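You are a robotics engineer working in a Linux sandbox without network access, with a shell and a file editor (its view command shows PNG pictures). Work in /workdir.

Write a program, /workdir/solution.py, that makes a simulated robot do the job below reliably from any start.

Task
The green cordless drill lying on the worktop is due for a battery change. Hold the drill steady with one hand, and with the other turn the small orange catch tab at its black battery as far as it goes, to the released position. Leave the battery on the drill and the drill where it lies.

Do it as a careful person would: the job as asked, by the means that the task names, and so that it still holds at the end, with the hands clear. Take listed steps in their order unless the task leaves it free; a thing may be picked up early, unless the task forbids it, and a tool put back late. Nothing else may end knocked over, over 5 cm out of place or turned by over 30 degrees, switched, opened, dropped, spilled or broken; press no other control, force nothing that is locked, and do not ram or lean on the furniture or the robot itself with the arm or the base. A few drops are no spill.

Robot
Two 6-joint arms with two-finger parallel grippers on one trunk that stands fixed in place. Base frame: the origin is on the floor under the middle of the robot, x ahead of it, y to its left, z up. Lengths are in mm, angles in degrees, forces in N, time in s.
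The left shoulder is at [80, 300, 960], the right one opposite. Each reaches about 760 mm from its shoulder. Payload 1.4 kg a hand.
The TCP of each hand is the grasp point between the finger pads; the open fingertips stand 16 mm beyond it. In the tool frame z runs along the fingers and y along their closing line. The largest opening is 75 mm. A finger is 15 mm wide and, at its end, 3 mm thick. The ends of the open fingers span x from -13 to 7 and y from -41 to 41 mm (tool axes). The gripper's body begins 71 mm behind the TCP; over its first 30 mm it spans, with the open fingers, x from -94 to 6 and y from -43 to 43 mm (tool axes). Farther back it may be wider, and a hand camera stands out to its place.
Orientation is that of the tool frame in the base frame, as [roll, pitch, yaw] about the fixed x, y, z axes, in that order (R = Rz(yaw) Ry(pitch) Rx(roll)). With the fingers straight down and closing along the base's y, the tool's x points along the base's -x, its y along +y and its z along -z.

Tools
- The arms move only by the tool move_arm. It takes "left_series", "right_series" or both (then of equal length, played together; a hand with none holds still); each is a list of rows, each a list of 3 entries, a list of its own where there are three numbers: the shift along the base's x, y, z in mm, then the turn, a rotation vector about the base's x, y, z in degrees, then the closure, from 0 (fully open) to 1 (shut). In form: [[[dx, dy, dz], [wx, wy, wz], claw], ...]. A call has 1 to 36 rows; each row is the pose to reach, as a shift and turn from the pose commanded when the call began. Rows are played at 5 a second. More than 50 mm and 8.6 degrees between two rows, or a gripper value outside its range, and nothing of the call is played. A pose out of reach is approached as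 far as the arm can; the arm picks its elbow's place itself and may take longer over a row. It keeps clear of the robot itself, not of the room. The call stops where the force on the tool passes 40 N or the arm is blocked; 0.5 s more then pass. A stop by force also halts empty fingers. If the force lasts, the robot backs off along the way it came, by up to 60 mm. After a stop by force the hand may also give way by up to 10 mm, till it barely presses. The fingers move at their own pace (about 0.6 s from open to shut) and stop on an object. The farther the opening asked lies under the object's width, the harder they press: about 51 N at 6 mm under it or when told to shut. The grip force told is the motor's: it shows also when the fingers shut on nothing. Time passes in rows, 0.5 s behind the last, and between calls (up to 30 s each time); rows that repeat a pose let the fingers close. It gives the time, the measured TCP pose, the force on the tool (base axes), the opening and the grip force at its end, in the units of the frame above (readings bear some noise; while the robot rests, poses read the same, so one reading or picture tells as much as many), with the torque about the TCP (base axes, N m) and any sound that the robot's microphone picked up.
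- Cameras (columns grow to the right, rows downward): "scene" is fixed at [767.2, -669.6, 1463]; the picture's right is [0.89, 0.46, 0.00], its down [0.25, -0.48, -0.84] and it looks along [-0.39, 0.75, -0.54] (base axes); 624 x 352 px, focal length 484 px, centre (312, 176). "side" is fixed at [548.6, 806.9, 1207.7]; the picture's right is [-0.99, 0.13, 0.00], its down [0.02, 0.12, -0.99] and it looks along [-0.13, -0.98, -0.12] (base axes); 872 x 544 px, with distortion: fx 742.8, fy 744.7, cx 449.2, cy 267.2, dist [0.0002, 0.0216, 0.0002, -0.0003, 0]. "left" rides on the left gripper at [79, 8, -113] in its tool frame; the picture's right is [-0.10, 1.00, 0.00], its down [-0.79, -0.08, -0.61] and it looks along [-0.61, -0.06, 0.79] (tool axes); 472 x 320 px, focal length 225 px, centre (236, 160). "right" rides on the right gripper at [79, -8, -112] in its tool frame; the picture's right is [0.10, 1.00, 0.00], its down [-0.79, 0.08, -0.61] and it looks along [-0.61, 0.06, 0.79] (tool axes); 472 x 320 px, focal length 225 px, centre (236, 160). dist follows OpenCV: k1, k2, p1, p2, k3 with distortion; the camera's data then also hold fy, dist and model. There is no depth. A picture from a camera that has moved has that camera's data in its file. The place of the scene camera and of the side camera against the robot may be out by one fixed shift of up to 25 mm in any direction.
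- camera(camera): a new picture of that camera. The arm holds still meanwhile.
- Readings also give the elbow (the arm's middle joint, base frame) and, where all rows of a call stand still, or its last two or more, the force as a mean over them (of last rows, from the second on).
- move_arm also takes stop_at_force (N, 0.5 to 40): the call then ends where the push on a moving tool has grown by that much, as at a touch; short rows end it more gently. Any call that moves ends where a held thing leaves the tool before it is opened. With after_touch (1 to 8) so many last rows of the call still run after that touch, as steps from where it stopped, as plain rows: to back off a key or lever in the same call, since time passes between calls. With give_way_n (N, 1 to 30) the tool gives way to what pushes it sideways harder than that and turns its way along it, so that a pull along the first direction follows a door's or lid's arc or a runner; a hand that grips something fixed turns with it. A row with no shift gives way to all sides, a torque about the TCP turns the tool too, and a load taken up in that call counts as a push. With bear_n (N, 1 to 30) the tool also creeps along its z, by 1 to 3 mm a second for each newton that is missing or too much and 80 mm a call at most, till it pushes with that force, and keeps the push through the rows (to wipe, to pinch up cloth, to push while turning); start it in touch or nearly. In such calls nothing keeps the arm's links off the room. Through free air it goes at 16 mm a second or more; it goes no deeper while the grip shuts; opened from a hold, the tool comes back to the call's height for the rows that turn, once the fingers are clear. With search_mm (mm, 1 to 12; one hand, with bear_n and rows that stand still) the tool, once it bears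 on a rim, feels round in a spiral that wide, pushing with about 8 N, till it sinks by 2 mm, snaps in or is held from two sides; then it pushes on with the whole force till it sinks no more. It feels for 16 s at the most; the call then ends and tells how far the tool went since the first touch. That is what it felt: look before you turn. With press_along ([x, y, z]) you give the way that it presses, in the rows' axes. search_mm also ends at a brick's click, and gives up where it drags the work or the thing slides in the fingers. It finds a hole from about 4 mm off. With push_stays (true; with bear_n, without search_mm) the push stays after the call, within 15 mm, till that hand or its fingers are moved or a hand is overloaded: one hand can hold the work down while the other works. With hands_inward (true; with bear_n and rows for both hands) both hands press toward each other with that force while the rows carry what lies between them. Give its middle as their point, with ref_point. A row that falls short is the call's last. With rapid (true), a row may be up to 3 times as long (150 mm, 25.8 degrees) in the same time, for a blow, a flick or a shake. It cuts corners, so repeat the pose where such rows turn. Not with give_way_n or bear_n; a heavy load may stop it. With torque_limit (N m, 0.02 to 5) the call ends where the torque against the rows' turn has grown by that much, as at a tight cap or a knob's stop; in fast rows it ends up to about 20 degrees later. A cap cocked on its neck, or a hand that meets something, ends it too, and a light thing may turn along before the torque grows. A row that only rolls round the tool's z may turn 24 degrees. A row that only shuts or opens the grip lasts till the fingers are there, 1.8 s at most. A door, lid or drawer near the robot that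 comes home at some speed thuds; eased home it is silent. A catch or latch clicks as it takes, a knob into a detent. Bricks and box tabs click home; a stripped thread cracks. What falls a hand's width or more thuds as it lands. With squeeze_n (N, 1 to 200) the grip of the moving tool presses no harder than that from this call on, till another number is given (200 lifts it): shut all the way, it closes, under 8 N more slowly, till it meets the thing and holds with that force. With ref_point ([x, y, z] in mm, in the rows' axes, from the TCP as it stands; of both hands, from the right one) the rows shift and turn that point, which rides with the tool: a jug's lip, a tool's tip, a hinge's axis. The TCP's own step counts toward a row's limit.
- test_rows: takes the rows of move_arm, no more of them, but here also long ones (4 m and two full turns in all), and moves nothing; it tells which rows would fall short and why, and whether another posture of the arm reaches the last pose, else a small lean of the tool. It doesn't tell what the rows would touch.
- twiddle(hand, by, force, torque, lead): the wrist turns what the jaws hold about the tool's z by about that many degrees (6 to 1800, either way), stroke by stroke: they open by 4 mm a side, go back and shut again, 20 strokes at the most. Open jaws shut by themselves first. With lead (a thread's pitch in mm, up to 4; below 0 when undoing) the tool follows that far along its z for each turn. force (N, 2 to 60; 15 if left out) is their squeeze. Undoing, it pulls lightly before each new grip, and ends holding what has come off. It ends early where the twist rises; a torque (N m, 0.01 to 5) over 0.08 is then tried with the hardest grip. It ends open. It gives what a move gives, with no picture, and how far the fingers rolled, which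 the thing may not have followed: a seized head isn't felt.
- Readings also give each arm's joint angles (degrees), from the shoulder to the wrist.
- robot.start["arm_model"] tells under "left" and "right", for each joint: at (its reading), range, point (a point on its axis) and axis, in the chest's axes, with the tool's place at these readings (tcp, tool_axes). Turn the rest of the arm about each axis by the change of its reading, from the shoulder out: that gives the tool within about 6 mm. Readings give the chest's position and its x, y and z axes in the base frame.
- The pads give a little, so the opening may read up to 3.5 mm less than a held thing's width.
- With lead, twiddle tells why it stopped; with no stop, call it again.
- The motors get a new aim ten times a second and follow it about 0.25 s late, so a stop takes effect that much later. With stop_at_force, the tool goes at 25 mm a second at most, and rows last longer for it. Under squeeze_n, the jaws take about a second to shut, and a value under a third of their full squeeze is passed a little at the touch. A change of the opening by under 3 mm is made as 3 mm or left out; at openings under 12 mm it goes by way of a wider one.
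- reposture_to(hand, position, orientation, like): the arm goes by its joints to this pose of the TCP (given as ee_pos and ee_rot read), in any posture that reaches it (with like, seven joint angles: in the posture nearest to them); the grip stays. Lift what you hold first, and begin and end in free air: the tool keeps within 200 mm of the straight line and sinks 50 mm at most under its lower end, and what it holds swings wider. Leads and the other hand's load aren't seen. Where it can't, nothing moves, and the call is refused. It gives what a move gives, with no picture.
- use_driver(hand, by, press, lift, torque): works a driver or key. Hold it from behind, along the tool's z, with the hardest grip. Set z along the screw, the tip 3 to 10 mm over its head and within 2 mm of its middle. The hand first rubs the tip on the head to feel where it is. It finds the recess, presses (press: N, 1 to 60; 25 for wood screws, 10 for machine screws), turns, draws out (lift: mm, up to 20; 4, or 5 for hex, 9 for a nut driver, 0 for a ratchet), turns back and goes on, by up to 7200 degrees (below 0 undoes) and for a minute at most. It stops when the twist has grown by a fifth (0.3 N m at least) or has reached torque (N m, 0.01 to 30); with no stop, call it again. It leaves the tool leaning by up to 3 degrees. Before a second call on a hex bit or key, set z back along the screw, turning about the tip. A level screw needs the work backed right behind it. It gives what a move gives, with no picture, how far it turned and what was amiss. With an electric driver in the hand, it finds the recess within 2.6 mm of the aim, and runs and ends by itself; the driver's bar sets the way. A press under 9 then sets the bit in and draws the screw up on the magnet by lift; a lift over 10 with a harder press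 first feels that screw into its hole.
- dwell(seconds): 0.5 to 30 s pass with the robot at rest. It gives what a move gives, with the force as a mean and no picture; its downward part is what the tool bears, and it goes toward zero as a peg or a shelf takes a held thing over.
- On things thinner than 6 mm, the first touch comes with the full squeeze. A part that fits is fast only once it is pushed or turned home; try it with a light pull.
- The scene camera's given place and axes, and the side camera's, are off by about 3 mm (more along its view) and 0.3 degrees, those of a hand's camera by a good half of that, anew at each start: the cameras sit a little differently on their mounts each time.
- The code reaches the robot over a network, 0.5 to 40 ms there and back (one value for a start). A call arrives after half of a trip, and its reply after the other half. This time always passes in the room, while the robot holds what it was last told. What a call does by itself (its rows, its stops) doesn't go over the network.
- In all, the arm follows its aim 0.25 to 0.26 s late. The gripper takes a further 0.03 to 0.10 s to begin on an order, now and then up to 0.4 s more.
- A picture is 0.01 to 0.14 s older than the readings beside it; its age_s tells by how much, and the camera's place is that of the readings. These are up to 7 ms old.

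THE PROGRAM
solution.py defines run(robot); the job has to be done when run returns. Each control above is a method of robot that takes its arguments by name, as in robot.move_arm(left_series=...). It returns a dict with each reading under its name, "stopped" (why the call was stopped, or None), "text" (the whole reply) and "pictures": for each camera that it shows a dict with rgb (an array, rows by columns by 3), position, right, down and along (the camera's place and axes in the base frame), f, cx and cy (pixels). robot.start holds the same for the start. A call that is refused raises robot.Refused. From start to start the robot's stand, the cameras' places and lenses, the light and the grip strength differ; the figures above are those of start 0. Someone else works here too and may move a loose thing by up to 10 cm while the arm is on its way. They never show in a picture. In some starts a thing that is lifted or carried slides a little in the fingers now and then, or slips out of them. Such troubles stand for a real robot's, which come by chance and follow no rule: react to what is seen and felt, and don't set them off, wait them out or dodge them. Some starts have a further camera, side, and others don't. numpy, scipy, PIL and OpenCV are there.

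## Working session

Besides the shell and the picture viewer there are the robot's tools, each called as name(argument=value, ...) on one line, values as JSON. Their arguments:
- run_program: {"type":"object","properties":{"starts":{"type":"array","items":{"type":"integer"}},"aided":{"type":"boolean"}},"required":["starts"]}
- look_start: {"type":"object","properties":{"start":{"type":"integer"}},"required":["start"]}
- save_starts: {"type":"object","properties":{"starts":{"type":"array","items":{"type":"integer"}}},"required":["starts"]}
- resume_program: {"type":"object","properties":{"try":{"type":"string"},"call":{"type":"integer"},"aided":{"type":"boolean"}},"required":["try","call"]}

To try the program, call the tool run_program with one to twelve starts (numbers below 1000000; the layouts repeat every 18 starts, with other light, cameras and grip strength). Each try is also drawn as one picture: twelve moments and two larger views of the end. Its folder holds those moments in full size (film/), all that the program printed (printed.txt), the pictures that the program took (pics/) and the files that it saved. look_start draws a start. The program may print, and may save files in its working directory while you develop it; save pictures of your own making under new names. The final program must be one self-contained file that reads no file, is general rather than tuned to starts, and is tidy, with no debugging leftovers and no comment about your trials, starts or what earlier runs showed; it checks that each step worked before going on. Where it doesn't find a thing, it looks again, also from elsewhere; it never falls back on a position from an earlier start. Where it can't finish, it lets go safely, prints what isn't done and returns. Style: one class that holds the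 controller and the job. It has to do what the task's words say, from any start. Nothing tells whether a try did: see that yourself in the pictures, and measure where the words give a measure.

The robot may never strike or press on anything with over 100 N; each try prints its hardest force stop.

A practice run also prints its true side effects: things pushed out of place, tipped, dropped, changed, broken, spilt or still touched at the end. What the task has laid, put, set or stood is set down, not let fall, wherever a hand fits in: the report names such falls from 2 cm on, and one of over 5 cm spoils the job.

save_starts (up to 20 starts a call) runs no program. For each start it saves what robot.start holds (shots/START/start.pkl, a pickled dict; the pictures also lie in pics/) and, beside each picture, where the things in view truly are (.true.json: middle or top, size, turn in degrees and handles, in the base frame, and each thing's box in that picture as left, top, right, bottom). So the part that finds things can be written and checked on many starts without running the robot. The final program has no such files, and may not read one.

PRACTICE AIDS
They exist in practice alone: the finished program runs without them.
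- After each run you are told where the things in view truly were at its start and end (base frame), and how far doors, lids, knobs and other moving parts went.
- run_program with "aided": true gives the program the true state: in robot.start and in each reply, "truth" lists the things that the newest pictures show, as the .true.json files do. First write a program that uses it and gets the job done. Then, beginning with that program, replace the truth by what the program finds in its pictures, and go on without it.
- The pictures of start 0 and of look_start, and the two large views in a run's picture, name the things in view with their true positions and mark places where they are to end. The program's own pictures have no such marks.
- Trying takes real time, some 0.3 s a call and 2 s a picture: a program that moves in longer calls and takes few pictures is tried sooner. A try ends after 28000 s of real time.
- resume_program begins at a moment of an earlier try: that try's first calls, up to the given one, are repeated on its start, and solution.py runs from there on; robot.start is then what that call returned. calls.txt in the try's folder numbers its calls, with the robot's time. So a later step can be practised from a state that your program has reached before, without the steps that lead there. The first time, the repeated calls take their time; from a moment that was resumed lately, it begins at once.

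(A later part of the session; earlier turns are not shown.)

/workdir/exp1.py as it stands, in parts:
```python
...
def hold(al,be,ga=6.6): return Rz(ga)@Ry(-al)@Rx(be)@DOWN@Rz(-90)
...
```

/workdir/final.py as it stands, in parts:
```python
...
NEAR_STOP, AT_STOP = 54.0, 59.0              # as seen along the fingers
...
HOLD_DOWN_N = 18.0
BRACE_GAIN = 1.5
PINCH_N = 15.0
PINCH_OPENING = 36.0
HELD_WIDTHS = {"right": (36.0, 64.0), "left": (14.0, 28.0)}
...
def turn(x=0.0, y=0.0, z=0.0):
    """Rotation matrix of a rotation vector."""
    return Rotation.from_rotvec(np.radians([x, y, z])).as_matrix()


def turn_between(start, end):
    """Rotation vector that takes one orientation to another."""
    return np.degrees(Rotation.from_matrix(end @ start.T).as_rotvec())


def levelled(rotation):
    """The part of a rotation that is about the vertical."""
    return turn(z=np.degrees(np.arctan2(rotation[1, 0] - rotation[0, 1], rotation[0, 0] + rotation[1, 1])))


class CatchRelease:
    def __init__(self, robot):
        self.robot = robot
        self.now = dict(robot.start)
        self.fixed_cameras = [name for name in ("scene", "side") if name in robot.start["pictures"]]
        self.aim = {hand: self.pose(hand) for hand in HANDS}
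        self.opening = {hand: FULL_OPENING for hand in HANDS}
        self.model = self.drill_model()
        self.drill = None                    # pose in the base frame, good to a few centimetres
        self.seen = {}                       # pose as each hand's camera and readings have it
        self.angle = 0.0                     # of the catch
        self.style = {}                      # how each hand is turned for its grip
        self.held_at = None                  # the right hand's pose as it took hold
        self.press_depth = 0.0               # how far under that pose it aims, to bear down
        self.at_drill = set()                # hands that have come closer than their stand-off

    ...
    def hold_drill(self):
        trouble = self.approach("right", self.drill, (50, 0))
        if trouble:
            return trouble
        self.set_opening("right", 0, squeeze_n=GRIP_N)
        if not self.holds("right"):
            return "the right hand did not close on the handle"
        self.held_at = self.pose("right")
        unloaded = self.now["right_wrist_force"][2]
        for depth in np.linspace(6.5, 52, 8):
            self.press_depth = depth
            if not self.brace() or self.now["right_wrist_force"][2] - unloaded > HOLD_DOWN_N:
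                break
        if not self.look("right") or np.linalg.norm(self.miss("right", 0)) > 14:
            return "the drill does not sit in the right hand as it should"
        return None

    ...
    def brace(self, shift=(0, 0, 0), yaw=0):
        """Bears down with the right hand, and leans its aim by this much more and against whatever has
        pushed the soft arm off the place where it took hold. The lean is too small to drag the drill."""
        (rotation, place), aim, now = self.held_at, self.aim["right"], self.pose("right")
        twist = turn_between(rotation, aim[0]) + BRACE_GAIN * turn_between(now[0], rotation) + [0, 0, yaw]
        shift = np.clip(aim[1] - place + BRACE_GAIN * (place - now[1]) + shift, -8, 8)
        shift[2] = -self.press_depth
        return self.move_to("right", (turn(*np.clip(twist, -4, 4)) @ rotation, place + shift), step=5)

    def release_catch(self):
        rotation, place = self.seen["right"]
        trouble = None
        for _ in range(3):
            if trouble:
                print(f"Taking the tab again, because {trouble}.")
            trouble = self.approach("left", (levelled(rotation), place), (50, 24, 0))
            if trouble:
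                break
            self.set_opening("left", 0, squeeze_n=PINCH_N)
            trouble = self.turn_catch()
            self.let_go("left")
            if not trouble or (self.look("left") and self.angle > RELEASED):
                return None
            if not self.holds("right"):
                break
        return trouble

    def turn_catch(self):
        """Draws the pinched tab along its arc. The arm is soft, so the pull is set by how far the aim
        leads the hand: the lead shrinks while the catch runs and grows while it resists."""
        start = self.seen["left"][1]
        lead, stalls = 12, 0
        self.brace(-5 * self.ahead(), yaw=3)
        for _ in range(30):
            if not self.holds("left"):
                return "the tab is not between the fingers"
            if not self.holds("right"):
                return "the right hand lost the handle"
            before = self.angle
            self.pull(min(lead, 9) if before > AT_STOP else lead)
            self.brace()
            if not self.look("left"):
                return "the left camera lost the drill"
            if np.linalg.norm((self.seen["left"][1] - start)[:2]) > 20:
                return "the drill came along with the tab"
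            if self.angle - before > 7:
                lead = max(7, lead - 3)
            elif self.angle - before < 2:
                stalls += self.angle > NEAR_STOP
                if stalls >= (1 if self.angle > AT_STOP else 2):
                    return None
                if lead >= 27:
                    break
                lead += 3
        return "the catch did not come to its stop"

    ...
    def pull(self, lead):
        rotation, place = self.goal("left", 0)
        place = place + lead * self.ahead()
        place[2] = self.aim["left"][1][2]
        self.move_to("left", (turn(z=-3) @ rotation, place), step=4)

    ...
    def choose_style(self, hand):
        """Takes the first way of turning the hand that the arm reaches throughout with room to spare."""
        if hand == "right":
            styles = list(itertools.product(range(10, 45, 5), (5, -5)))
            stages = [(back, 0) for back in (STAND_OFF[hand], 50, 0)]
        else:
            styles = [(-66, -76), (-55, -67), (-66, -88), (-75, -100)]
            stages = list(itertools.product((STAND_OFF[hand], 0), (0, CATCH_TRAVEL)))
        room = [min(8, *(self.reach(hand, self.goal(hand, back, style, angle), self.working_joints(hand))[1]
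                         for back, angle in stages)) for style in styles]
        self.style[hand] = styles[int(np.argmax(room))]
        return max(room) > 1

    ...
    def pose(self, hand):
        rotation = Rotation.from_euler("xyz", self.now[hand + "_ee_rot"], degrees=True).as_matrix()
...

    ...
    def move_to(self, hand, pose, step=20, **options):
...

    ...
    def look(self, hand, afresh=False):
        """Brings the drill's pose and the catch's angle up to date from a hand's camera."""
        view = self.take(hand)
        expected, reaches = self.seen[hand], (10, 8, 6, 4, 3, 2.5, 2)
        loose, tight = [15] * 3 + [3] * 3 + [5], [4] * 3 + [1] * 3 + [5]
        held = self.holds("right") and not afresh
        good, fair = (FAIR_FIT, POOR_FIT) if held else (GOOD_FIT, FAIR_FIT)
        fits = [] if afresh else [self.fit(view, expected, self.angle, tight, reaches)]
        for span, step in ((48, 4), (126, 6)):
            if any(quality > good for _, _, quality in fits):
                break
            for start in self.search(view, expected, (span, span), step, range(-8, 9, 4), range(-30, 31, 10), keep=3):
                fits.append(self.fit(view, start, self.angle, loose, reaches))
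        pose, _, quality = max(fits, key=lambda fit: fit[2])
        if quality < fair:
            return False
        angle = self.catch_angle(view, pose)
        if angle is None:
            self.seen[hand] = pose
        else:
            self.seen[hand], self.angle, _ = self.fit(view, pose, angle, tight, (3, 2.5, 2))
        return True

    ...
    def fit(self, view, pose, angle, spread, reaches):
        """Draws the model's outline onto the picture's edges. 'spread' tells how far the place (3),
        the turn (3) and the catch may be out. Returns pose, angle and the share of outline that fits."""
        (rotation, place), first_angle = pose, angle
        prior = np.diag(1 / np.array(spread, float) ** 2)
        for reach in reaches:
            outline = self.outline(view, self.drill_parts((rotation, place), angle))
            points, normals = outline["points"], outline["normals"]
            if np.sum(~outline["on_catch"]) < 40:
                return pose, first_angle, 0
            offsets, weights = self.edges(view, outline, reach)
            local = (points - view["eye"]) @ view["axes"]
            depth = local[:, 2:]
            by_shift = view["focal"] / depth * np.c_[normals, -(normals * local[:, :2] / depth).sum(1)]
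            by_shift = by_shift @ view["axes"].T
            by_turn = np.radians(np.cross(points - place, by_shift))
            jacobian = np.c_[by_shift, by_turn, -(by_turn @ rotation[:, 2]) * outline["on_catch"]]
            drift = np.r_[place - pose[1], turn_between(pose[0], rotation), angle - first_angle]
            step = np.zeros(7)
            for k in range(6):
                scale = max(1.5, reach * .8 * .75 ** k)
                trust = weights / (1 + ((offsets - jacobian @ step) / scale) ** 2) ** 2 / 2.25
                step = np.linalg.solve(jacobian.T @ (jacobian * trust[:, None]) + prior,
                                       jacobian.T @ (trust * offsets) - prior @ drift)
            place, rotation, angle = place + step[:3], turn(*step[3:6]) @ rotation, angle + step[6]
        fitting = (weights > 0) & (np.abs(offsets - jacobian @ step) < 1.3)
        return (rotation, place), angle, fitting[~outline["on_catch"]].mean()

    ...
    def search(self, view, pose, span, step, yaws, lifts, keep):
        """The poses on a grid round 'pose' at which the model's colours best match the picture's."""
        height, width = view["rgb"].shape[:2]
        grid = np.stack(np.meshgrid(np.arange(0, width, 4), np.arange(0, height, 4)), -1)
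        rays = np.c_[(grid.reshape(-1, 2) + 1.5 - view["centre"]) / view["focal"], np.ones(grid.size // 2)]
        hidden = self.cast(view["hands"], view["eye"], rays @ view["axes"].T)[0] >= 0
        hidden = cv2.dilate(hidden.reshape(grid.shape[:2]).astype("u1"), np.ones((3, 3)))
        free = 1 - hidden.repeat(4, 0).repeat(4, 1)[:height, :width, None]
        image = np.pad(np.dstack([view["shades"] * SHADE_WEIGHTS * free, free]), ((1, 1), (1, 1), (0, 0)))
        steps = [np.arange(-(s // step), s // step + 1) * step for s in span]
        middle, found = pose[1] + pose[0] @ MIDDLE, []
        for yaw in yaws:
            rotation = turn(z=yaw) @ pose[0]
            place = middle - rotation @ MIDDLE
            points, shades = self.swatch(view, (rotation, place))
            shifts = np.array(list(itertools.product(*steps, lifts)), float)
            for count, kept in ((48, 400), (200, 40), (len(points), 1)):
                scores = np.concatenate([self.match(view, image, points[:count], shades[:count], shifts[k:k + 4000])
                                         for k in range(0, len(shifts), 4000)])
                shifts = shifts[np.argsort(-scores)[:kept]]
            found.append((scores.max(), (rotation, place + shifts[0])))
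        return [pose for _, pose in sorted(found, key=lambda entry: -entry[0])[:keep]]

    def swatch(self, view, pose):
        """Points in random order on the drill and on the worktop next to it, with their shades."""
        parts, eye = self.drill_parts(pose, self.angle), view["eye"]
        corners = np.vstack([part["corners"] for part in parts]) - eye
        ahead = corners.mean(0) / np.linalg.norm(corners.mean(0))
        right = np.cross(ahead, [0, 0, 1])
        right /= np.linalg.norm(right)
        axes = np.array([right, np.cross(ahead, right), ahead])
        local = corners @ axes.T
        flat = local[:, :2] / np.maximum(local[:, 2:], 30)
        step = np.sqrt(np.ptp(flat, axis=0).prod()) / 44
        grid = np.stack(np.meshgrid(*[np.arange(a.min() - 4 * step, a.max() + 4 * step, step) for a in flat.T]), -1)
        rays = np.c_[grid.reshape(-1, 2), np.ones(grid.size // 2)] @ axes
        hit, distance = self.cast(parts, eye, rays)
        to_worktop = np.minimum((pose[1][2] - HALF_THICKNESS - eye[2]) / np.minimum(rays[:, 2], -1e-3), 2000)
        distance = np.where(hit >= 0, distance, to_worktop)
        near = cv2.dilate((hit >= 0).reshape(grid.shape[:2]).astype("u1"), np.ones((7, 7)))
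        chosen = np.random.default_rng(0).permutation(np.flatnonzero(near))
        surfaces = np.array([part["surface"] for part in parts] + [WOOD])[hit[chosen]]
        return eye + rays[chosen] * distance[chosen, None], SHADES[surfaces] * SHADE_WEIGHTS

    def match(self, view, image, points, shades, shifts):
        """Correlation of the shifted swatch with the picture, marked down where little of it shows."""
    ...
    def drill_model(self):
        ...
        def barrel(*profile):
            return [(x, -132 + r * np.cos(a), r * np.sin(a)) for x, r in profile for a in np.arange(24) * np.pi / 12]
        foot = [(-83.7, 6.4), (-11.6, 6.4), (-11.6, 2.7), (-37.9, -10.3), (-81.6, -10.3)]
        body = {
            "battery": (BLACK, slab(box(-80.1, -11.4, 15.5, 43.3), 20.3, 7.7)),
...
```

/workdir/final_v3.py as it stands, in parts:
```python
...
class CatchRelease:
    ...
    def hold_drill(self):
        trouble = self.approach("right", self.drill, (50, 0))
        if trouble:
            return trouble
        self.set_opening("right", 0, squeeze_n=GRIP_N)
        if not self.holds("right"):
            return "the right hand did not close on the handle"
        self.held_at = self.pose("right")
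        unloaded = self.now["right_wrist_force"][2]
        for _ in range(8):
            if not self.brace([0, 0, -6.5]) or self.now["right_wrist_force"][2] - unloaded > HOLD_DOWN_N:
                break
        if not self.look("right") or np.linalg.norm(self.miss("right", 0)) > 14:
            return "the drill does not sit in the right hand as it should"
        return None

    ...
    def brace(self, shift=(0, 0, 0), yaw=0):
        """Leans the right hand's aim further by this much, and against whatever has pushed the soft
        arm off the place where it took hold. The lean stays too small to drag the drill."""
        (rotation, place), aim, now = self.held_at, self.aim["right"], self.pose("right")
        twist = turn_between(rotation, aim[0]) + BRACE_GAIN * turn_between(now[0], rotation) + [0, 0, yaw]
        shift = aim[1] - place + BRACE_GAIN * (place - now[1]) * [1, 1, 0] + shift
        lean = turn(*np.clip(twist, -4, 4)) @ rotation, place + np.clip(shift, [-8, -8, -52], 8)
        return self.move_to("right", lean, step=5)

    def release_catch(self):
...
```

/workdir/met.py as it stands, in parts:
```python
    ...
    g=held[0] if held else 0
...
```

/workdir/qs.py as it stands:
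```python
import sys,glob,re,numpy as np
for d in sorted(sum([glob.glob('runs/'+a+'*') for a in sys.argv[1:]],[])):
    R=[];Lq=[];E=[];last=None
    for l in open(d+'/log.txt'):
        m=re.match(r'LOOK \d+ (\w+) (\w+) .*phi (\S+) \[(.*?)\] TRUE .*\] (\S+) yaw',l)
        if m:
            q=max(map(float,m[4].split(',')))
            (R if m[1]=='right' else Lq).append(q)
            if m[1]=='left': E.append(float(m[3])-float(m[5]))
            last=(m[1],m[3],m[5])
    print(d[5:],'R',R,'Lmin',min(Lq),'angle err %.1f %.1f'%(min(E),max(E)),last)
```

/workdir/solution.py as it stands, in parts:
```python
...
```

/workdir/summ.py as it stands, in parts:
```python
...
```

run_program(starts=[100,102,103,20], aided=true)

```text
start 100: the program ran to its end; ended at 98 s after 95 calls; force stops 0; side effects: none; picture: runs/017_start100/film.png
truly, at the start (base frame, mm): cordless drill middle [507.0, -109.0, 948.0], turned 177.0 degrees; cordless drill battery catch middle [498.0, 6.0, 948.0], turned to 0.0 degrees (shut 0.0, open 60.0); spanner middle [395.0, -512.0, 924.0], turned -96.0 degrees; audio jack middle [528.0, 198.0, 926.0], turned -70.0 degrees; boring bit middle [562.0, 326.0, 931.0], turned -90.0 degrees; safety goggles middle [510.0, -591.0, 957.0], turned -90.0 degrees; boring bit middle [590.0, 326.0, 933.0], turned -90.0 degrees; clear bit tray middle [590.0, 312.0, 940.0], turned -90.0 degrees; boring bit middle [618.0, 326.0, 934.0], turned -90.0 degrees; hex key middle [385.0, -178.0, 922.0], turned -80.0 degrees; glue gun power switch middle [558.0, -359.0, 982.0], turned to -7.0 degrees (shut -7.0, open 7.0); drill battery middle [456.0, -16.0, 948.0], turned -156.0 degrees; glue gun middle [598.0, -391.0, 948.0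], turned 34.0 degrees; drill press chuck guard middle [582.0, 535.0, 1236.0], turned to 0.0 degrees (shut 0.0, open 85.0); moisture meter middle [509.0, -772.0, 933.0], turned 8.0 degrees; cross screwdriver middle [405.0, -861.0, 935.0], turned -82.0 degrees
truly, at the end (base frame, mm): cordless drill middle [508.0, -114.0, 948.0], turned 178.0 degrees; cordless drill battery catch middle [540.0, -7.0, 948.0], turned to 59.9 degrees (shut 0.0, open 60.0); hex key middle [385.0, -178.0, 922.0], turned -80.0 degrees; glue gun power switch middle [558.0, -359.0, 982.0], turned to -7.0 degrees (shut -7.0, open 7.0); spanner middle [395.0, -512.0, 924.0], turned -96.0 degrees; cordless drill direction slider middle [531.0, -199.0, 948.0], slid to 0.0 (shut 0.0, open 14.0); audio jack middle [528.0, 198.0, 926.0], turned -70.0 degrees; boring bit middle [562.0, 326.0, 931.0], turned -90.0 degrees; cordless drill trigger middle [520.0, -121.0, 948.0], slid to -0.0 (shut 0.0, open 8.0); glue gun middle [598.0, -391.0, 948.0], turned 34.0 degrees; boring bit middle [590.0, 326.0, 933.0], turned -90.0 degrees; clear bit tray middle [590.0, 312.0, 940.0], turned -90.0 degrees; drill battery middle [463.0, -17.0, 948.0], turned -158.0 degrees; boring bit middle [618.0, 326.0, 934.0], turned -90.0 degrees; safety goggles middle [510.0, -591.0, 957.0], turned -90.0 degrees; drill press chuck guard middle [582.0, 535.0, 1236.0], turned to 0.0 degrees (shut 0.0, open 85.0)
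truly, parts that move: cordless drill battery catch turns from 0 (shut) to 60 (open) degrees: 0 at the start, 0 to 60 on the way, 59.9 at the end; glue gun power switch turns from -7 (shut) to 7 (open) degrees: -7 at the start, -7 to -7 on the way, -7 at the end; drill press chuck guard turns from 0 (shut) to 85 (open) degrees: 0 at the start, 0 to 0 on the way, 0 at the end; drill press chuck turns from 0 (shut) to 360 (open) degrees: 0 at the start, 0 to 0 on the way, 0 at the end; cordless drill trigger slides from 0 (shut) to 8 (open) mm: -0 at the start, -0 to -0 on the way, -0 at the end; cordless drill chuck turns from 0 (shut) to 360 (open) degrees: -0 at the start, -0 to -0 on the way, -0 at the end; cordless drill direction slider slides from 0 (shut) to 14 (open) mm: 0 at the start, 0 to 0 on the way, 0 at the end
Done: the catch is at its released stop, and the hands are clear.

start 102: the program ran to its end; ended at 97 s after 88 calls; force stops 0; side effects: none; picture: runs/017_start102/film.png
truly, at the start (base frame, mm): cordless drill middle [557.0, -109.0, 948.0], turned 177.0 degrees; cordless drill battery catch middle [548.0, 6.0, 948.0], turned to 0.0 degrees (shut 0.0, open 60.0); hex key middle [435.0, -178.0, 922.0], turned -80.0 degrees; spanner middle [445.0, -512.0, 924.0], turned -96.0 degrees; audio jack middle [578.0, 198.0, 926.0], turned -70.0 degrees; glue gun power switch middle [608.0, -359.0, 982.0], turned to -7.0 degrees (shut -7.0, open 7.0); cordless drill trigger middle [569.0, -117.0, 948.0], slid to -0.0 (shut 0.0, open 8.0); clear bit tray middle [640.0, 312.0, 940.0], turned -90.0 degrees; glue gun middle [648.0, -391.0, 948.0], turned 34.0 degrees; drill battery middle [506.0, -16.0, 948.0], turned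 -156.0 degrees; safety goggles middle [560.0, -591.0, 957.0], turned -90.0 degrees; cordless drill chuck middle [669.0, -128.0, 948.0], turned to -0.0 degrees (shut 0.0, open 360.0)
truly, at the end (base frame, mm): cordless drill middle [557.0, -109.0, 948.0], turned 177.0 degrees; cordless drill battery catch middle [582.0, -1.0, 948.0], turned to 60.0 degrees (shut 0.0, open 60.0); hex key middle [435.0, -178.0, 922.0], turned -80.0 degrees; spanner middle [445.0, -512.0, 924.0], turned -96.0 degrees; glue gun power switch middle [608.0, -359.0, 982.0], turned to -7.0 degrees (shut -7.0, open 7.0); cordless drill direction slider middle [585.0, -193.0, 948.0], slid to 0.0 (shut 0.0, open 14.0); audio jack middle [578.0, 198.0, 926.0], turned -70.0 degrees; cordless drill trigger middle [569.0, -116.0, 948.0], slid to -0.0 (shut 0.0, open 8.0); boring bit middle [612.0, 326.0, 931.0], turned -90.0 degrees; glue gun middle [648.0, -391.0, 948.0], turned 34.0 degrees; drill battery middle [505.0, -16.0, 948.0], turned -153.0 degrees; boring bit middle [640.0, 326.0, 933.0], turned -90.0 degrees; clear bit tray middle [640.0, 312.0, 940.0], turned -90.0 degrees; safety goggles middle [560.0, -591.0, 957.0], turned -90.0 degrees; boring bit middle [668.0, 326.0, 934.0], turned -90.0 degrees; drill press chuck guard middle [632.0, 535.0, 1236.0], turned to 0.0 degrees (shut 0.0, open 85.0)
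truly, parts that move: cordless drill battery catch turns from 0 (shut) to 60 (open) degrees: 0 at the start, 0 to 60 on the way, 60 at the end; glue gun power switch turns from -7 (shut) to 7 (open) degrees: -7 at the start, -7 to -7 on the way, -7 at the end; cordless drill trigger slides from 0 (shut) to 8 (open) mm: -0 at the start, -0 to -0 on the way, -0 at the end; cordless drill chuck turns from 0 (shut) to 360 (open) degrees: -0 at the start, -0 to 0.7 on the way, 0.7 at the end; drill press chuck guard turns from 0 (shut) to 85 (open) degrees: 0 at the start, 0 to 0 on the way, 0 at the end; cordless drill direction slider slides from 0 (shut) to 14 (open) mm: 0 at the start, 0 to 0 on the way, 0 at the end
Done: the catch is at its released stop, and the hands are clear.

start 103: the program ran to its end; ended at 107 s after 101 calls; force stops 0; side effects: none; picture: runs/017_start103/film.png
truly, at the start (base frame, mm): cordless drill middle [507.0, -109.0, 948.0], turned 177.0 degrees; cordless drill battery catch middle [498.0, 6.0, 948.0], turned to 0.0 degrees (shut 0.0, open 60.0); spanner middle [395.0, -512.0, 924.0], turned -96.0 degrees; audio jack middle [528.0, 198.0, 926.0], turned -70.0 degrees; boring bit middle [562.0, 326.0, 931.0], turned -90.0 degrees; safety goggles middle [510.0, -591.0, 957.0], turned -90.0 degrees; boring bit middle [590.0, 326.0, 933.0], turned -90.0 degrees; clear bit tray middle [590.0, 312.0, 940.0], turned -90.0 degrees; hex key middle [385.0, -178.0, 922.0], turned -80.0 degrees; glue gun power switch middle [558.0, -359.0, 982.0], turned to -7.0 degrees (shut -7.0, open 7.0); boring bit middle [618.0, 326.0, 934.0], turned -90.0 degrees; glue gun middle [598.0, -391.0, 948.0], turned 34.0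 degrees; drill battery middle [456.0, -16.0, 948.0], turned -156.0 degrees; cordless drill direction slider middle [535.0, -194.0, 948.0], slid to 0.0 (shut 0.0, open 14.0); drill press chuck guard middle [582.0, 535.0, 1236.0], turned to 0.0 degrees (shut 0.0, open 85.0); moisture meter middle [509.0, -772.0, 933.0], turned 8.0 degrees
truly, at the end (base frame, mm): cordless drill middle [507.0, -114.0, 948.0], turned 179.0 degrees; cordless drill battery catch middle [539.0, -8.0, 948.0], turned to 60.0 degrees (shut 0.0, open 60.0); hex key middle [385.0, -178.0, 922.0], turned -80.0 degrees; cordless drill direction slider middle [530.0, -200.0, 948.0], slid to 0.0 (shut 0.0, open 14.0); glue gun power switch middle [558.0, -359.0, 982.0], turned to -7.0 degrees (shut -7.0, open 7.0); spanner middle [395.0, -512.0, 924.0], turned -96.0 degrees; audio jack middle [528.0, 198.0, 926.0], turned -70.0 degrees; boring bit middle [562.0, 326.0, 931.0], turned -90.0 degrees; cordless drill trigger middle [519.0, -122.0, 948.0], slid to -0.0 (shut 0.0, open 8.0); glue gun middle [598.0, -391.0, 948.0], turned 34.0 degrees; boring bit middle [590.0, 326.0, 933.0], turned -90.0 degrees; clear bit tray middle [590.0, 312.0, 940.0], turned -90.0 degrees; drill battery middle [461.0, -18.0, 948.0], turned -155.0 degrees; boring bit middle [618.0, 326.0, 934.0], turned -90.0 degrees; safety goggles middle [510.0, -591.0, 957.0], turned -90.0 degrees; cordless drill chuck middle [618.0, -139.0, 948.0], turned to -0.0 degrees (shut 0.0, open 360.0)
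truly, parts that move: cordless drill battery catch turns from 0 (shut) to 60 (open) degrees: 0 at the start, 0 to 60 on the way, 60 at the end; glue gun power switch turns from -7 (shut) to 7 (open) degrees: -7 at the start, -7 to -7 on the way, -7 at the end; cordless drill direction slider slides from 0 (shut) to 14 (open) mm: 0 at the start, 0 to 0 on the way, 0 at the end; drill press chuck guard turns from 0 (shut) to 85 (open) degrees: 0 at the start, 0 to 0 on the way, 0 at the end; cordless drill trigger slides from 0 (shut) to 8 (open) mm: -0 at the start, -0 to -0 on the way, -0 at the end; cordless drill chuck turns from 0 (shut) to 360 (open) degrees: -0 at the start, -0 to -0 on the way, -0 at the end
Done: the catch is at its released stop, and the hands are clear.

start 20: the program ran to its end; ended at 96 s after 96 calls; force stops 0; side effects: none; picture: runs/017_start20/film.png
truly, at the start (base frame, mm): cordless drill middle [507.0, -59.0, 948.0], turned 177.0 degrees; cordless drill battery catch middle [498.0, 56.0, 948.0], turned to 0.0 degrees (shut 0.0, open 60.0); spanner middle [395.0, -462.0, 924.0], turned -96.0 degrees; audio jack middle [528.0, 248.0, 926.0], turned -70.0 degrees; safety goggles middle [510.0, -541.0, 957.0], turned -90.0 degrees; boring bit middle [562.0, 376.0, 931.0], turned -90.0 degrees; clear bit tray middle [590.0, 362.0, 940.0], turned -90.0 degrees; boring bit middle [590.0, 376.0, 933.0], turned -90.0 degrees; drill battery middle [456.0, 34.0, 948.0], turned -156.0 degrees; boring bit middle [618.0, 376.0, 934.0], turned -90.0 degrees; glue gun power switch middle [558.0, -309.0, 982.0], turned to -7.0 degrees (shut -7.0, open 7.0); hex key middle [385.0, -128.0, 922.0], turned -80.0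 degrees; glue gun middle [598.0, -341.0, 948.0], turned 34.0 degrees; cross screwdriver middle [405.0, -811.0, 935.0], turned -82.0 degrees; glue gun trigger middle [592.0, -355.0, 948.0], slid to -0.0 (shut 0.0, open 8.0); moisture meter middle [509.0, -722.0, 933.0], turned 8.0 degrees
truly, at the end (base frame, mm): cordless drill middle [510.0, -62.0, 948.0], turned 173.0 degrees; cordless drill battery catch middle [541.0, 45.0, 948.0], turned to 60.0 degrees (shut 0.0, open 60.0); hex key middle [385.0, -128.0, 922.0], turned -80.0 degrees; spanner middle [395.0, -462.0, 924.0], turned -96.0 degrees; glue gun power switch middle [558.0, -309.0, 982.0], turned to -7.0 degrees (shut -7.0, open 7.0); audio jack middle [528.0, 248.0, 926.0], turned -70.0 degrees; boring bit middle [562.0, 376.0, 931.0], turned -90.0 degrees; cordless drill direction slider middle [534.0, -147.0, 948.0], slid to 0.0 (shut 0.0, open 14.0); glue gun middle [598.0, -341.0, 948.0], turned 34.0 degrees; safety goggles middle [510.0, -541.0, 957.0], turned -90.0 degrees; glue gun trigger middle [592.0, -355.0, 948.0], slid to -0.0 (shut 0.0, open 8.0); drill battery middle [464.0, 34.0, 948.0], turned -155.0 degrees; clear bit tray middle [590.0, 362.0, 940.0], turned -90.0 degrees; boring bit middle [590.0, 376.0, 933.0], turned -90.0 degrees; cordless drill trigger middle [522.0, -70.0, 948.0], slid to -0.0 (shut 0.0, open 8.0); boring bit middle [618.0, 376.0, 934.0], turned -90.0 degrees
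truly, parts that move: cordless drill battery catch turns from 0 (shut) to 60 (open) degrees: 0 at the start, 0 to 60 on the way, 60 at the end; glue gun power switch turns from -7 (shut) to 7 (open) degrees: -7 at the start, -7 to -7 on the way, -7 at the end; glue gun trigger slides from 0 (shut) to 8 (open) mm: -0 at the start, -0 to -0 on the way, -0 at the end; cordless drill direction slider slides from 0 (shut) to 14 (open) mm: 0 at the start, 0 to 0 on the way, 0 at the end; cordless drill trigger slides from 0 (shut) to 8 (open) mm: -0 at the start, -0 to -0 on the way, -0 at the end; cordless drill chuck turns from 0 (shut) to 360 (open) degrees: -0 at the start, -0.1 to -0 on the way, -0.1 at the end
Done: the catch is at its released stop, and the hands are clear.
```

```bash
cd /workdir && python3 met.py 017; python3 qs.py 017; grep -h "style left" runs/017*/log.txt | sort | uniq -c; for r in runs/017*; do echo $r; python3 tr.py $r | grep "^ P" | tail -4; done
```

```text
017_start100 ['{}'] grip [1. 0. 0.] 0.0 max [ 6. -4.  0.] -3.1 end [ 6. -4.  0.] -3.1 ang 59.9 spk [ 3. -2.] pics 28 stops 0 98
017_start102 ['{}'] grip [-1.  2.  2.] 1.3 max [-3.  1.  8.] 1.3 end [0. 1. 0.] 0.5 ang 60.0 spk [0. 0.] pics 23 stops 1 97
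017_start103 ['{}'] grip [0. 0. 1.] 0.0 max [ 5. -5.  0.] -3.1 end [ 4. -5.  0.] -3.1 ang 60.0 spk [ 1. -1.] pics 27 stops 0 107
017_start20 ['{}'] grip [1. 0. 1.] 0.0 max [ 8. -3.  0.] -3.1 end [ 7. -2.  0.] -2.4 ang 60.0 spk [ 1. -1.] pics 26 stops 0 96
017_start100 R [0.84, 0.76, 0.77, 0.74, 0.7, 0.87] Lmin 0.83 angle err -2.1 0.9 ('right', '59.7', '59.9')
017_start102 R [0.84, 0.81, 0.76, 0.79, 0.7, 0.85] Lmin 0.72 angle err -20.4 1.1 ('right', '60.0', '60.0')
017_start103 R [0.78, 0.86, 0.81, 0.76, 0.73, 0.71, 0.67, 0.88] Lmin 0.87 angle err -0.8 0.4 ('right', '59.9', '60.0')
017_start20 R [0.87, 0.92, 0.89, 0.87, 0.84, 0.91] Lmin 0.86 angle err -1.2 0.7 ('right', '59.7', '60.0')
      8 style left (-66, -76) True
runs/017_start100
 P  [1 8 -0] [0 -1 0] F [-7 4 -0] w 21 17   r  [8 -3 43] [1 -4 -1] F [3 -0 16] w 47 42  @ 54.9 0.87 [515 -31 948] 56.2 yaw 17.5 spk [620 -41]
 P  [2 10 -0] [1 -0 1] F [0 2 0] w 20 13   r  [8 -3 43] [1 -4 -1] F [0 -1 14] w 47 41  @ 58.0 0.85 [515 -31 948] 60 yaw 17.5 spk [620 -41]
 P  [2 12 -1] [0 0 1] F [-12 6 1] w 20 13   r  [8 -4 43] [1 -4 -2 ] F [2 -1 15] w 47 41  @ 58.2 0.83 [515 -31 948] 60 yaw 16.8 spk [620 -41]
 P  [0 14 -0] [0 1 1] F [-9 7 0] w 20 13   r  [8 -6 43] [1 -4 -3] F [0 -3 13] w 47 42  @ 57.9 0.84 [515 -32 948] 60 yaw 16.8 spk [621 -42]
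runs/017_start102
 P  [-5 4 -10] [1 1 -0 ] F [-11 4 -0] w 20 16   r  [4 -2 49] [2 -4 -0] F [3 0 15] w 49 39  @ 28.3 0.86 [558 -26 950] 28.3 yaw 21.2 spk [670 -41]
 P  [-3 6 -10] [1 1 0] F [-11 4 -0] w 20 16   r  [5 -2 49] [2 -4 -0] F [3 -0 16] w 49 39  @ 33.8 0.85 [558 -26 950] 33.4 yaw 21.2 spk [670 -41]
 P  [-3 6 -9] [1 1 0] F [-7 2 0] w 20 15   r  [5 -2 49] [2 -4 -0] F [2 -0 16] w 49 39  @ 39.6 0.88 [558 -26 950] 38.5 yaw 21.2 spk [670 -41]
 P  [6 8 -1] [1 -0 2 ] F [0 0 0] w 0 25 stopped in row 2 (left hand): the held thing left the tool; the commanded pose is now the measured one  r  [-2 -2 51] [1 -3 0] F [1 -0 18] w 49 37  @ 39.6 0.72 [556 -27 956] 60 yaw 21.2 spk [670 -41]
runs/017_start103
 P  [0 9 -2] [1 -0 0] F [-9 5 0] w 21 18   r  [8 -8 47] [1 -5 -3] F [-2 -3 14] w 48 42  @ 47.7 0.88 [514 -33 948] 47.3 yaw 16.8 spk [620 -41]
 P  [4 9 -1] [1 -0 1 ] F [-4 3 -0] w 21 15   r  [8 -8 47] [0 -5 -3] F [-2 -3 14] w 48 42  @ 54.6 0.89 [514 -33 948] 54.5 yaw 16.8 spk [620 -41]
 P  [5 10 -2 ] [1 -0 2 ] F [-5 4 1] w 20 14   r  [8 -8 47] [0 -5 -3] F [-2 -2 14] w 48 42  @ 59.6 0.87 [514 -33 948] 60 yaw 16.8 spk [620 -41]
 P  [5 10 -1] [0 -0 2] F [-6 3 -0] w 20 13   r  [8 -8 47] [0 -5 -3] F [-3 -2 14] w 48 42  @ 59.4 0.87 [514 -33 948] 60 yaw 16.8 spk [620 -41]
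runs/017_start20
 P  [-0 10 -0] [0 -1 -0] F [-5 4 -0] w 22 16   r  [10 -7 49] [2 -5 -4] F [2 -0 15] w 50 41  @ 49.5 0.89 [517 19 948] 50.2 yaw 16.8 spk [620 9]
 P  [2 10 -0] [0 -1 0] F [-5 3 0] w 22 17   r  [10 -7 49] [2 -5 -4] F [1 -1 17] w 50 41  @ 55.9 0.87 [517 19 948] 57.1 yaw 16.8 spk [620 9]
 P  [2 12 -0] [0 -0 1] F [-10 5 -0] w 22 17   r  [10 -8 49] [1 -5 -4] F [2 0 16] w 50 41  @ 59.1 0.87 [517 19 948] 60 yaw 16.8 spk [620 9]
 P  [4 11 0 ] [0 -0 1] F [-5 3 -0] w 22 16   r  [10 -8 49] [1 -5 -4] F [1 -1 15] w 50 41  @ 59.4 0.87 [517 19 948] 59.9 yaw 16.8 spk [620 9]
```

```bash
cd /workdir && python3 - <<'EOF'
s=open('final.py').read()
def rep(a,b):
    global s
    assert s.count(a)==1,a
    s=s.replace(a,b)
rep('styles = [(-66, -76), (-55, -67), (-66, -88), (-75, -100)]','styles = [(-66, -85), (-65, -77), (-55, -67), (-75, -100)]')
rep('''        self.press_depth = 0.0               # how far under that pose it aims, to bear down
''','''        self.lean = np.zeros(6)              # shift and turn of its aim from that pose
''')
rep('''        self.held_at = self.pose("right")
''','''        self.held_at = self.pose("right")
        self.lean = offset_between(self.held_at, self.aim["right"])
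''')
rep('''        for depth in np.linspace(6.5, 52, 8):
            self.press_depth = depth
            if not self.brace() or self.now["right_wrist_force"][2] - unloaded > HOLD_DOWN_N:
                break
''','''        for _ in range(8):
            if not self.brace([0, 0, -6.5]) or self.now["right_wrist_force"][2] - unloaded > HOLD_DOWN_N:
                break
''')
a=s.index('        """Bears down with the right hand, and leans'); b=s.index('    def release_catch')
s=s[:a]+'''        """Leans the right hand's aim further by this much, and against whatever has pushed the soft
        arm off the place where it took hold. The lean stays too small to drag the drill."""
        pushed = offset_between(self.held_at, self.pose("right")) * [1, 1, 0, 1, 1, 1]
        self.lean = np.clip(self.lean - BRACE_GAIN * pushed + [*shift, 0, 0, yaw], -LEAN_LIMITS, LEAN_LIMITS)
        rotation, place = self.held_at
        return self.move_to("right", (turn(*self.lean[3:]) @ rotation, place + self.lean[:3]), step=5)

'''+s[b:]
rep('''BRACE_GAIN = 1.5
''','''BRACE_GAIN = 1.5
LEAN_LIMITS = np.array([8, 8, 52, 4, 4, 4])  # of the holding hand's aim: shift and turn
''')
rep('''def levelled(rotation):''','''def offset_between(start, end):
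    """Shift and rotation vector that take one pose to another."""
    return np.r_[end[1] - start[1], turn_between(start[0], end[0])]


def levelled(rotation):''')
rep('''            self.pull(min(lead, 9) if before > AT_STOP else lead)
            self.brace()
''','''            if self.pull(min(lead, 9) if before > AT_STOP else lead):
                self.brace()
''')
rep('''        self.move_to("left", (turn(z=-3) @ rotation, place), step=4)''','''        return self.move_to("left", (turn(z=-3) @ rotation, place), step=4)''')
rep('''            drift = np.r_[place - pose[1], turn_between(pose[0], rotation), angle - first_angle]''',
    '''            drift = np.r_[offset_between(pose, (rotation, place)), angle - first_angle]''')
rep('''            for start in self.search(view, expected, (span, span), step, range(-8, 9, 4), range(-30, 31, 10), keep=3):
                fits.append(self.fit(view, start, self.angle, loose, reaches))
''','''            starts = self.search(view, expected, (span, span), step, range(-8, 9, 4), range(-30, 31, 10), keep=3)
            fits += [self.fit(view, start, self.angle, loose, reaches) for start in starts]
''')
rep('''                scores = np.concatenate([self.match(view, image, points[:count], shades[:count], shifts[k:k + 4000])
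                                         for k in range(0, len(shifts), 4000)])
''','''                scores = np.concatenate([self.match(view, image, points[:count], shades[:count], batch)
                                         for batch in np.array_split(shifts, len(shifts) // 4000 + 1)])
''')
rep('''        grid = np.stack(np.meshgrid(*[np.arange(a.min() - 4 * step, a.max() + 4 * step, step) for a in flat.T]), -1)
''','''        ticks = [np.arange(a.min() - 4 * step, a.max() + 4 * step, step) for a in flat.T]
        grid = np.stack(np.meshgrid(*ticks), -1)
''')
rep('''            return [(x, -132 + r * np.cos(a), r * np.sin(a)) for x, r in profile for a in np.arange(24) * np.pi / 12]
''','''            return [(x, -132 + r * np.cos(a), r * np.sin(a))
                    for x, r in profile for a in np.arange(24) * np.pi / 12]
''')
open('final.py','w').write(s)
EOF
awk 'length>115' final.py; python3 -c "import final"; sed -n 128,215p final.py
```

```text
                if self.travel(hand, above, self.joints(hand)) and self.survey(hand):
                    self.park()
                    return None
            self.park()
        return "the drill was not found"

    def hold_drill(self):
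        trouble = self.approach("right", self.drill, (50, 0))
        if trouble:
            return trouble
        self.set_opening("right", 0, squeeze_n=GRIP_N)
        if not self.holds("right"):
            return "the right hand did not close on the handle"
        self.held_at = self.pose("right")
        self.lean = offset_between(self.held_at, self.aim["right"])
        unloaded = self.now["right_wrist_force"][2]
        for _ in range(8):
            if not self.brace([0, 0, -6.5]) or self.now["right_wrist_force"][2] - unloaded > HOLD_DOWN_N:
                break
        if not self.look("right") or np.linalg.norm(self.miss("right", 0)) > 14:
            return "the drill does not sit in the right hand as it should"
        return None

    def holds(self, hand):
        narrowest, widest = HELD_WIDTHS[hand]
        return narrowest < self.now[hand + "_grip_width"] < widest

    def brace(self, shift=(0, 0, 0), yaw=0):
        """Leans the right hand's aim further by this much, and against whatever has pushed the soft
        arm off the place where it took hold. The lean stays too small to drag the drill."""
        pushed = offset_between(self.held_at, self.pose("right")) * [1, 1, 0, 1, 1, 1]
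        self.lean = np.clip(self.lean - BRACE_GAIN * pushed + [*shift, 0, 0, yaw], -LEAN_LIMITS, LEAN_LIMITS)
        rotation, place = self.held_at
        return self.move_to("right", (turn(*self.lean[3:]) @ rotation, place + self.lean[:3]), step=5)

    def release_catch(self):
        rotation, place = self.seen["right"]
        trouble = None
        for _ in range(3):
            if trouble:
                print(f"Taking the tab again, because {trouble}.")
            trouble = self.approach("left", (levelled(rotation), place), (50, 24, 0))
            if trouble:
                break
            self.set_opening("left", 0, squeeze_n=PINCH_N)
            trouble = self.turn_catch()
            self.let_go("left")
            if not trouble or (self.look("left") and self.angle > RELEASED):
                return None
            if not self.holds("right"):
                break
        return trouble

    def turn_catch(self):
        """Draws the pinched tab along its arc. The arm is soft, so the pull is set by how far the aim
        leads the hand: the lead shrinks while the catch runs and grows while it resists."""
        start = self.seen["left"][1]
        lead, stalls = 12, 0
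        self.brace(-5 * self.ahead(), yaw=3)
        for _ in range(30):
            if not self.holds("left"):
                return "the tab is not between the fingers"
            if not self.holds("right"):
                return "the right hand lost the handle"
            before = self.angle
            if self.pull(min(lead, 9) if before > AT_STOP else lead):
                self.brace()
            if not self.look("left"):
                return "the left camera lost the drill"
            if np.linalg.norm((self.seen["left"][1] - start)[:2]) > 20:
                return "the drill came along with the tab"
            if self.angle - before > 7:
                lead = max(7, lead - 3)
            elif self.angle - before < 2:
                stalls += self.angle > NEAR_STOP
                if stalls >= (1 if self.angle > AT_STOP else 2):
                    return None
                if lead >= 27:
                    break
                lead += 3
        return "the catch did not come to its stop"

    def ahead(self):
        """The way that the tab goes next."""
        way = levelled(self.seen["left"][0]) @ turn(z=-self.angle - 5) @ np.cross(TAB, [0, 0, 1])
        return way / np.linalg.norm(way)

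    def pull(self, lead):
```

```bash
cd /workdir && cp final.py solution.py && cp final.py final_v4.py
```

```text
(no output)
```

run_program(starts=[2201,3302,4403,5504,6605,7706,8807,9908,11009,12110,13211,14312])

```text
start 2201: the program ran to its end; ended at 95 s after 93 calls; force stops 0; side effects: none; picture: runs/018_start2201/film.png
truly, at the start (base frame, mm): cordless drill middle [507.0, -59.0, 948.0], turned 177.0 degrees; cordless drill battery catch middle [498.0, 56.0, 948.0], turned to 0.0 degrees (shut 0.0, open 60.0); spanner middle [395.0, -462.0, 924.0], turned -96.0 degrees; audio jack middle [528.0, 248.0, 926.0], turned -70.0 degrees; safety goggles middle [510.0, -541.0, 957.0], turned -90.0 degrees; boring bit middle [562.0, 376.0, 931.0], turned -90.0 degrees; clear bit tray middle [590.0, 362.0, 940.0], turned -90.0 degrees; boring bit middle [590.0, 376.0, 933.0], turned -90.0 degrees; drill battery middle [456.0, 34.0, 948.0], turned -156.0 degrees; boring bit middle [618.0, 376.0, 934.0], turned -90.0 degrees; glue gun power switch middle [558.0, -309.0, 982.0], turned to -7.0 degrees (shut -7.0, open 7.0); hex key middle [385.0, -128.0, 922.0], turned -80.0 degrees; glue gun middle [598.0, -341.0, 948.0], turned 34.0 degrees; cross screwdriver middle [405.0, -811.0, 935.0], turned -82.0 degrees; glue gun trigger middle [592.0, -355.0, 948.0], slid to -0.0 (shut 0.0, open 8.0); moisture meter middle [509.0, -722.0, 933.0], turned 8.0 degrees
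truly, at the end (base frame, mm): cordless drill middle [509.0, -59.0, 948.0], turned 176.0 degrees; cordless drill battery catch middle [536.0, 49.0, 948.0], turned to 60.0 degrees (shut 0.0, open 60.0); hex key middle [385.0, -128.0, 922.0], turned -80.0 degrees; spanner middle [395.0, -462.0, 924.0], turned -96.0 degrees; glue gun power switch middle [558.0, -309.0, 982.0], turned to -7.0 degrees (shut -7.0, open 7.0); audio jack middle [528.0, 248.0, 926.0], turned -70.0 degrees; boring bit middle [562.0, 376.0, 931.0], turned -90.0 degrees; cordless drill direction slider middle [536.0, -143.0, 948.0], slid to 0.0 (shut 0.0, open 14.0); glue gun middle [598.0, -341.0, 948.0], turned 34.0 degrees; safety goggles middle [510.0, -541.0, 957.0], turned -90.0 degrees; glue gun trigger middle [592.0, -355.0, 948.0], slid to -0.0 (shut 0.0, open 8.0); drill battery middle [459.0, 35.0, 948.0], turned -153.0 degrees; clear bit tray middle [590.0, 362.0, 940.0], turned -90.0 degrees; boring bit middle [590.0, 376.0, 933.0], turned -90.0 degrees; cordless drill trigger middle [521.0, -66.0, 948.0], slid to -0.0 (shut 0.0, open 8.0); boring bit middle [618.0, 376.0, 934.0], turned -90.0 degrees
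truly, parts that move: cordless drill battery catch turns from 0 (shut) to 60 (open) degrees: 0 at the start, 0 to 60 on the way, 60 at the end; glue gun power switch turns from -7 (shut) to 7 (open) degrees: -7 at the start, -7 to -7 on the way, -7 at the end; glue gun trigger slides from 0 (shut) to 8 (open) mm: -0 at the start, -0 to -0 on the way, -0 at the end; cordless drill direction slider slides from 0 (shut) to 14 (open) mm: 0 at the start, 0 to 0 on the way, 0 at the end; cordless drill trigger slides from 0 (shut) to 8 (open) mm: -0 at the start, -0 to -0 on the way, -0 at the end; cordless drill chuck turns from 0 (shut) to 360 (open) degrees: -0 at the start, -0 to -0 on the way, -0 at the end
Done: the catch is at its released stop, and the hands are clear.

start 3302: the program ran to its end; ended at 99 s after 97 calls; force stops 0; side effects: none; picture: runs/018_start3302/film.png
truly, at the start (base frame, mm): cordless drill middle [507.0, -59.0, 948.0], turned 177.0 degrees; cordless drill battery catch middle [498.0, 56.0, 948.0], turned to 0.0 degrees (shut 0.0, open 60.0); spanner middle [395.0, -462.0, 924.0], turned -96.0 degrees; audio jack middle [528.0, 248.0, 926.0], turned -70.0 degrees; safety goggles middle [510.0, -541.0, 957.0], turned -90.0 degrees; boring bit middle [562.0, 376.0, 931.0], turned -90.0 degrees; clear bit tray middle [590.0, 362.0, 940.0], turned -90.0 degrees; boring bit middle [590.0, 376.0, 933.0], turned -90.0 degrees; drill battery middle [456.0, 34.0, 948.0], turned -156.0 degrees; boring bit middle [618.0, 376.0, 934.0], turned -90.0 degrees; glue gun power switch middle [558.0, -309.0, 982.0], turned to -7.0 degrees (shut -7.0, open 7.0); hex key middle [385.0, -128.0, 922.0], turned -80.0 degrees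; glue gun middle [598.0, -341.0, 948.0], turned 34.0 degrees; glue gun trigger middle [592.0, -355.0, 948.0], slid to -0.0 (shut 0.0, open 8.0); moisture meter middle [509.0, -722.0, 933.0], turned 8.0 degrees; cross screwdriver middle [405.0, -811.0, 935.0], turned -82.0 degrees
truly, at the end (base frame, mm): cordless drill middle [507.0, -61.0, 948.0], turned 175.0 degrees; cordless drill battery catch middle [534.0, 47.0, 948.0], turned to 60.0 degrees (shut 0.0, open 60.0); hex key middle [385.0, -128.0, 922.0], turned -80.0 degrees; spanner middle [395.0, -462.0, 924.0], turned -96.0 degrees; glue gun power switch middle [558.0, -309.0, 982.0], turned to -7.0 degrees (shut -7.0, open 7.0); audio jack middle [528.0, 248.0, 926.0], turned -70.0 degrees; cordless drill direction slider middle [534.0, -146.0, 948.0], slid to 0.0 (shut 0.0, open 14.0); glue gun middle [598.0, -341.0, 948.0], turned 34.0 degrees; boring bit middle [562.0, 376.0, 931.0], turned -90.0 degrees; safety goggles middle [510.0, -541.0, 957.0], turned -90.0 degrees; glue gun trigger middle [592.0, -355.0, 948.0], slid to -0.0 (shut 0.0, open 8.0); drill battery middle [457.0, 33.0, 948.0], turned -152.0 degrees; clear bit tray middle [590.0, 362.0, 940.0], turned -90.0 degrees; boring bit middle [590.0, 376.0, 933.0], turned -90.0 degrees; cordless drill trigger middle [519.0, -68.0, 948.0], slid to -0.0 (shut 0.0, open 8.0); boring bit middle [618.0, 376.0, 934.0], turned -90.0 degrees
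truly, parts that move: cordless drill battery catch turns from 0 (shut) to 60 (open) degrees: 0 at the start, 0 to 60 on the way, 60 at the end; glue gun power switch turns from -7 (shut) to 7 (open) degrees: -7 at the start, -7 to -7 on the way, -7 at the end; glue gun trigger slides from 0 (shut) to 8 (open) mm: -0 at the start, -0 to -0 on the way, -0 at the end; cordless drill direction slider slides from 0 (shut) to 14 (open) mm: 0 at the start, 0 to 0 on the way, 0 at the end; cordless drill trigger slides from 0 (shut) to 8 (open) mm: -0 at the start, -0 to -0 on the way, -0 at the end; cordless drill chuck turns from 0 (shut) to 360 (open) degrees: -0 at the start, -0 to 0.2 on the way, 0.2 at the end
Done: the catch is at its released stop, and the hands are clear.

start 4403: the program ran to its end; ended at 97 s after 90 calls; force stops 0; side effects: none; picture: runs/018_start4403/film.png
truly, at the start (base frame, mm): cordless drill middle [507.0, -59.0, 948.0], turned 177.0 degrees; cordless drill battery catch middle [498.0, 56.0, 948.0], turned to 0.0 degrees (shut 0.0, open 60.0); spanner middle [395.0, -462.0, 924.0], turned -96.0 degrees; audio jack middle [528.0, 248.0, 926.0], turned -70.0 degrees; safety goggles middle [510.0, -541.0, 957.0], turned -90.0 degrees; boring bit middle [562.0, 376.0, 931.0], turned -90.0 degrees; clear bit tray middle [590.0, 362.0, 940.0], turned -90.0 degrees; boring bit middle [590.0, 376.0, 933.0], turned -90.0 degrees; drill battery middle [456.0, 34.0, 948.0], turned -156.0 degrees; boring bit middle [618.0, 376.0, 934.0], turned -90.0 degrees; glue gun power switch middle [558.0, -309.0, 982.0], turned to -7.0 degrees (shut -7.0, open 7.0); hex key middle [385.0, -128.0, 922.0], turned -80.0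 degrees; glue gun middle [598.0, -341.0, 948.0], turned 34.0 degrees; glue gun trigger middle [592.0, -355.0, 948.0], slid to -0.0 (shut 0.0, open 8.0); cross screwdriver middle [405.0, -811.0, 935.0], turned -82.0 degrees; moisture meter middle [509.0, -722.0, 933.0], turned 8.0 degrees
truly, at the end (base frame, mm): cordless drill middle [510.0, -65.0, 948.0], turned 179.0 degrees; cordless drill battery catch middle [543.0, 42.0, 948.0], turned to 59.9 degrees (shut 0.0, open 60.0); hex key middle [385.0, -128.0, 922.0], turned -80.0 degrees; spanner middle [395.0, -462.0, 924.0], turned -96.0 degrees; glue gun power switch middle [558.0, -309.0, 982.0], turned to -7.0 degrees (shut -7.0, open 7.0); audio jack middle [528.0, 248.0, 926.0], turned -70.0 degrees; cordless drill direction slider middle [532.0, -151.0, 948.0], slid to 0.0 (shut 0.0, open 14.0); boring bit middle [562.0, 376.0, 931.0], turned -90.0 degrees; glue gun middle [598.0, -341.0, 948.0], turned 34.0 degrees; safety goggles middle [510.0, -541.0, 957.0], turned -90.0 degrees; glue gun trigger middle [592.0, -355.0, 948.0], slid to -0.0 (shut 0.0, open 8.0); clear bit tray middle [590.0, 362.0, 940.0], turned -90.0 degrees; boring bit middle [590.0, 376.0, 933.0], turned -90.0 degrees; drill battery middle [465.0, 32.0, 948.0], turned -156.0 degrees; cordless drill trigger middle [522.0, -73.0, 948.0], slid to -0.0 (shut 0.0, open 8.0); boring bit middle [618.0, 376.0, 934.0], turned -90.0 degrees
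truly, parts that move: cordless drill battery catch turns from 0 (shut) to 60 (open) degrees: 0 at the start, 0 to 60 on the way, 59.9 at the end; glue gun power switch turns from -7 (shut) to 7 (open) degrees: -7 at the start, -7 to -7 on the way, -7 at the end; glue gun trigger slides from 0 (shut) to 8 (open) mm: -0 at the start, -0 to -0 on the way, -0 at the end; cordless drill direction slider slides from 0 (shut) to 14 (open) mm: 0 at the start, 0 to 0 on the way, 0 at the end; cordless drill trigger slides from 0 (shut) to 8 (open) mm: -0 at the start, -0 to -0 on the way, -0 at the end; cordless drill chuck turns from 0 (shut) to 360 (open) degrees: -0 at the start, -0 to -0 on the way, -0 at the end
Done: the catch is at its released stop, and the hands are clear.

start 5504: the program ran to its end; ended at 100 s after 97 calls; force stops 0; side effects: none; picture: runs/018_start5504/film.png
truly, at the start (base frame, mm): cordless drill middle [507.0, -59.0, 948.0], turned 177.0 degrees; cordless drill battery catch middle [498.0, 56.0, 948.0], turned to 0.0 degrees (shut 0.0, open 60.0); spanner middle [395.0, -462.0, 924.0], turned -96.0 degrees; audio jack middle [528.0, 248.0, 926.0], turned -70.0 degrees; safety goggles middle [510.0, -541.0, 957.0], turned -90.0 degrees; boring bit middle [562.0, 376.0, 931.0], turned -90.0 degrees; clear bit tray middle [590.0, 362.0, 940.0], turned -90.0 degrees; boring bit middle [590.0, 376.0, 933.0], turned -90.0 degrees; drill battery middle [456.0, 34.0, 948.0], turned -156.0 degrees; boring bit middle [618.0, 376.0, 934.0], turned -90.0 degrees; glue gun power switch middle [558.0, -309.0, 982.0], turned to -7.0 degrees (shut -7.0, open 7.0); hex key middle [385.0, -128.0, 922.0], turned -80.0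 degrees; cross screwdriver middle [405.0, -811.0, 935.0], turned -82.0 degrees; glue gun middle [598.0, -341.0, 948.0], turned 34.0 degrees; moisture meter middle [509.0, -722.0, 933.0], turned 8.0 degrees; moisture meter power switch middle [515.0, -765.0, 952.0], turned to -7.0 degrees (shut -7.0, open 7.0)
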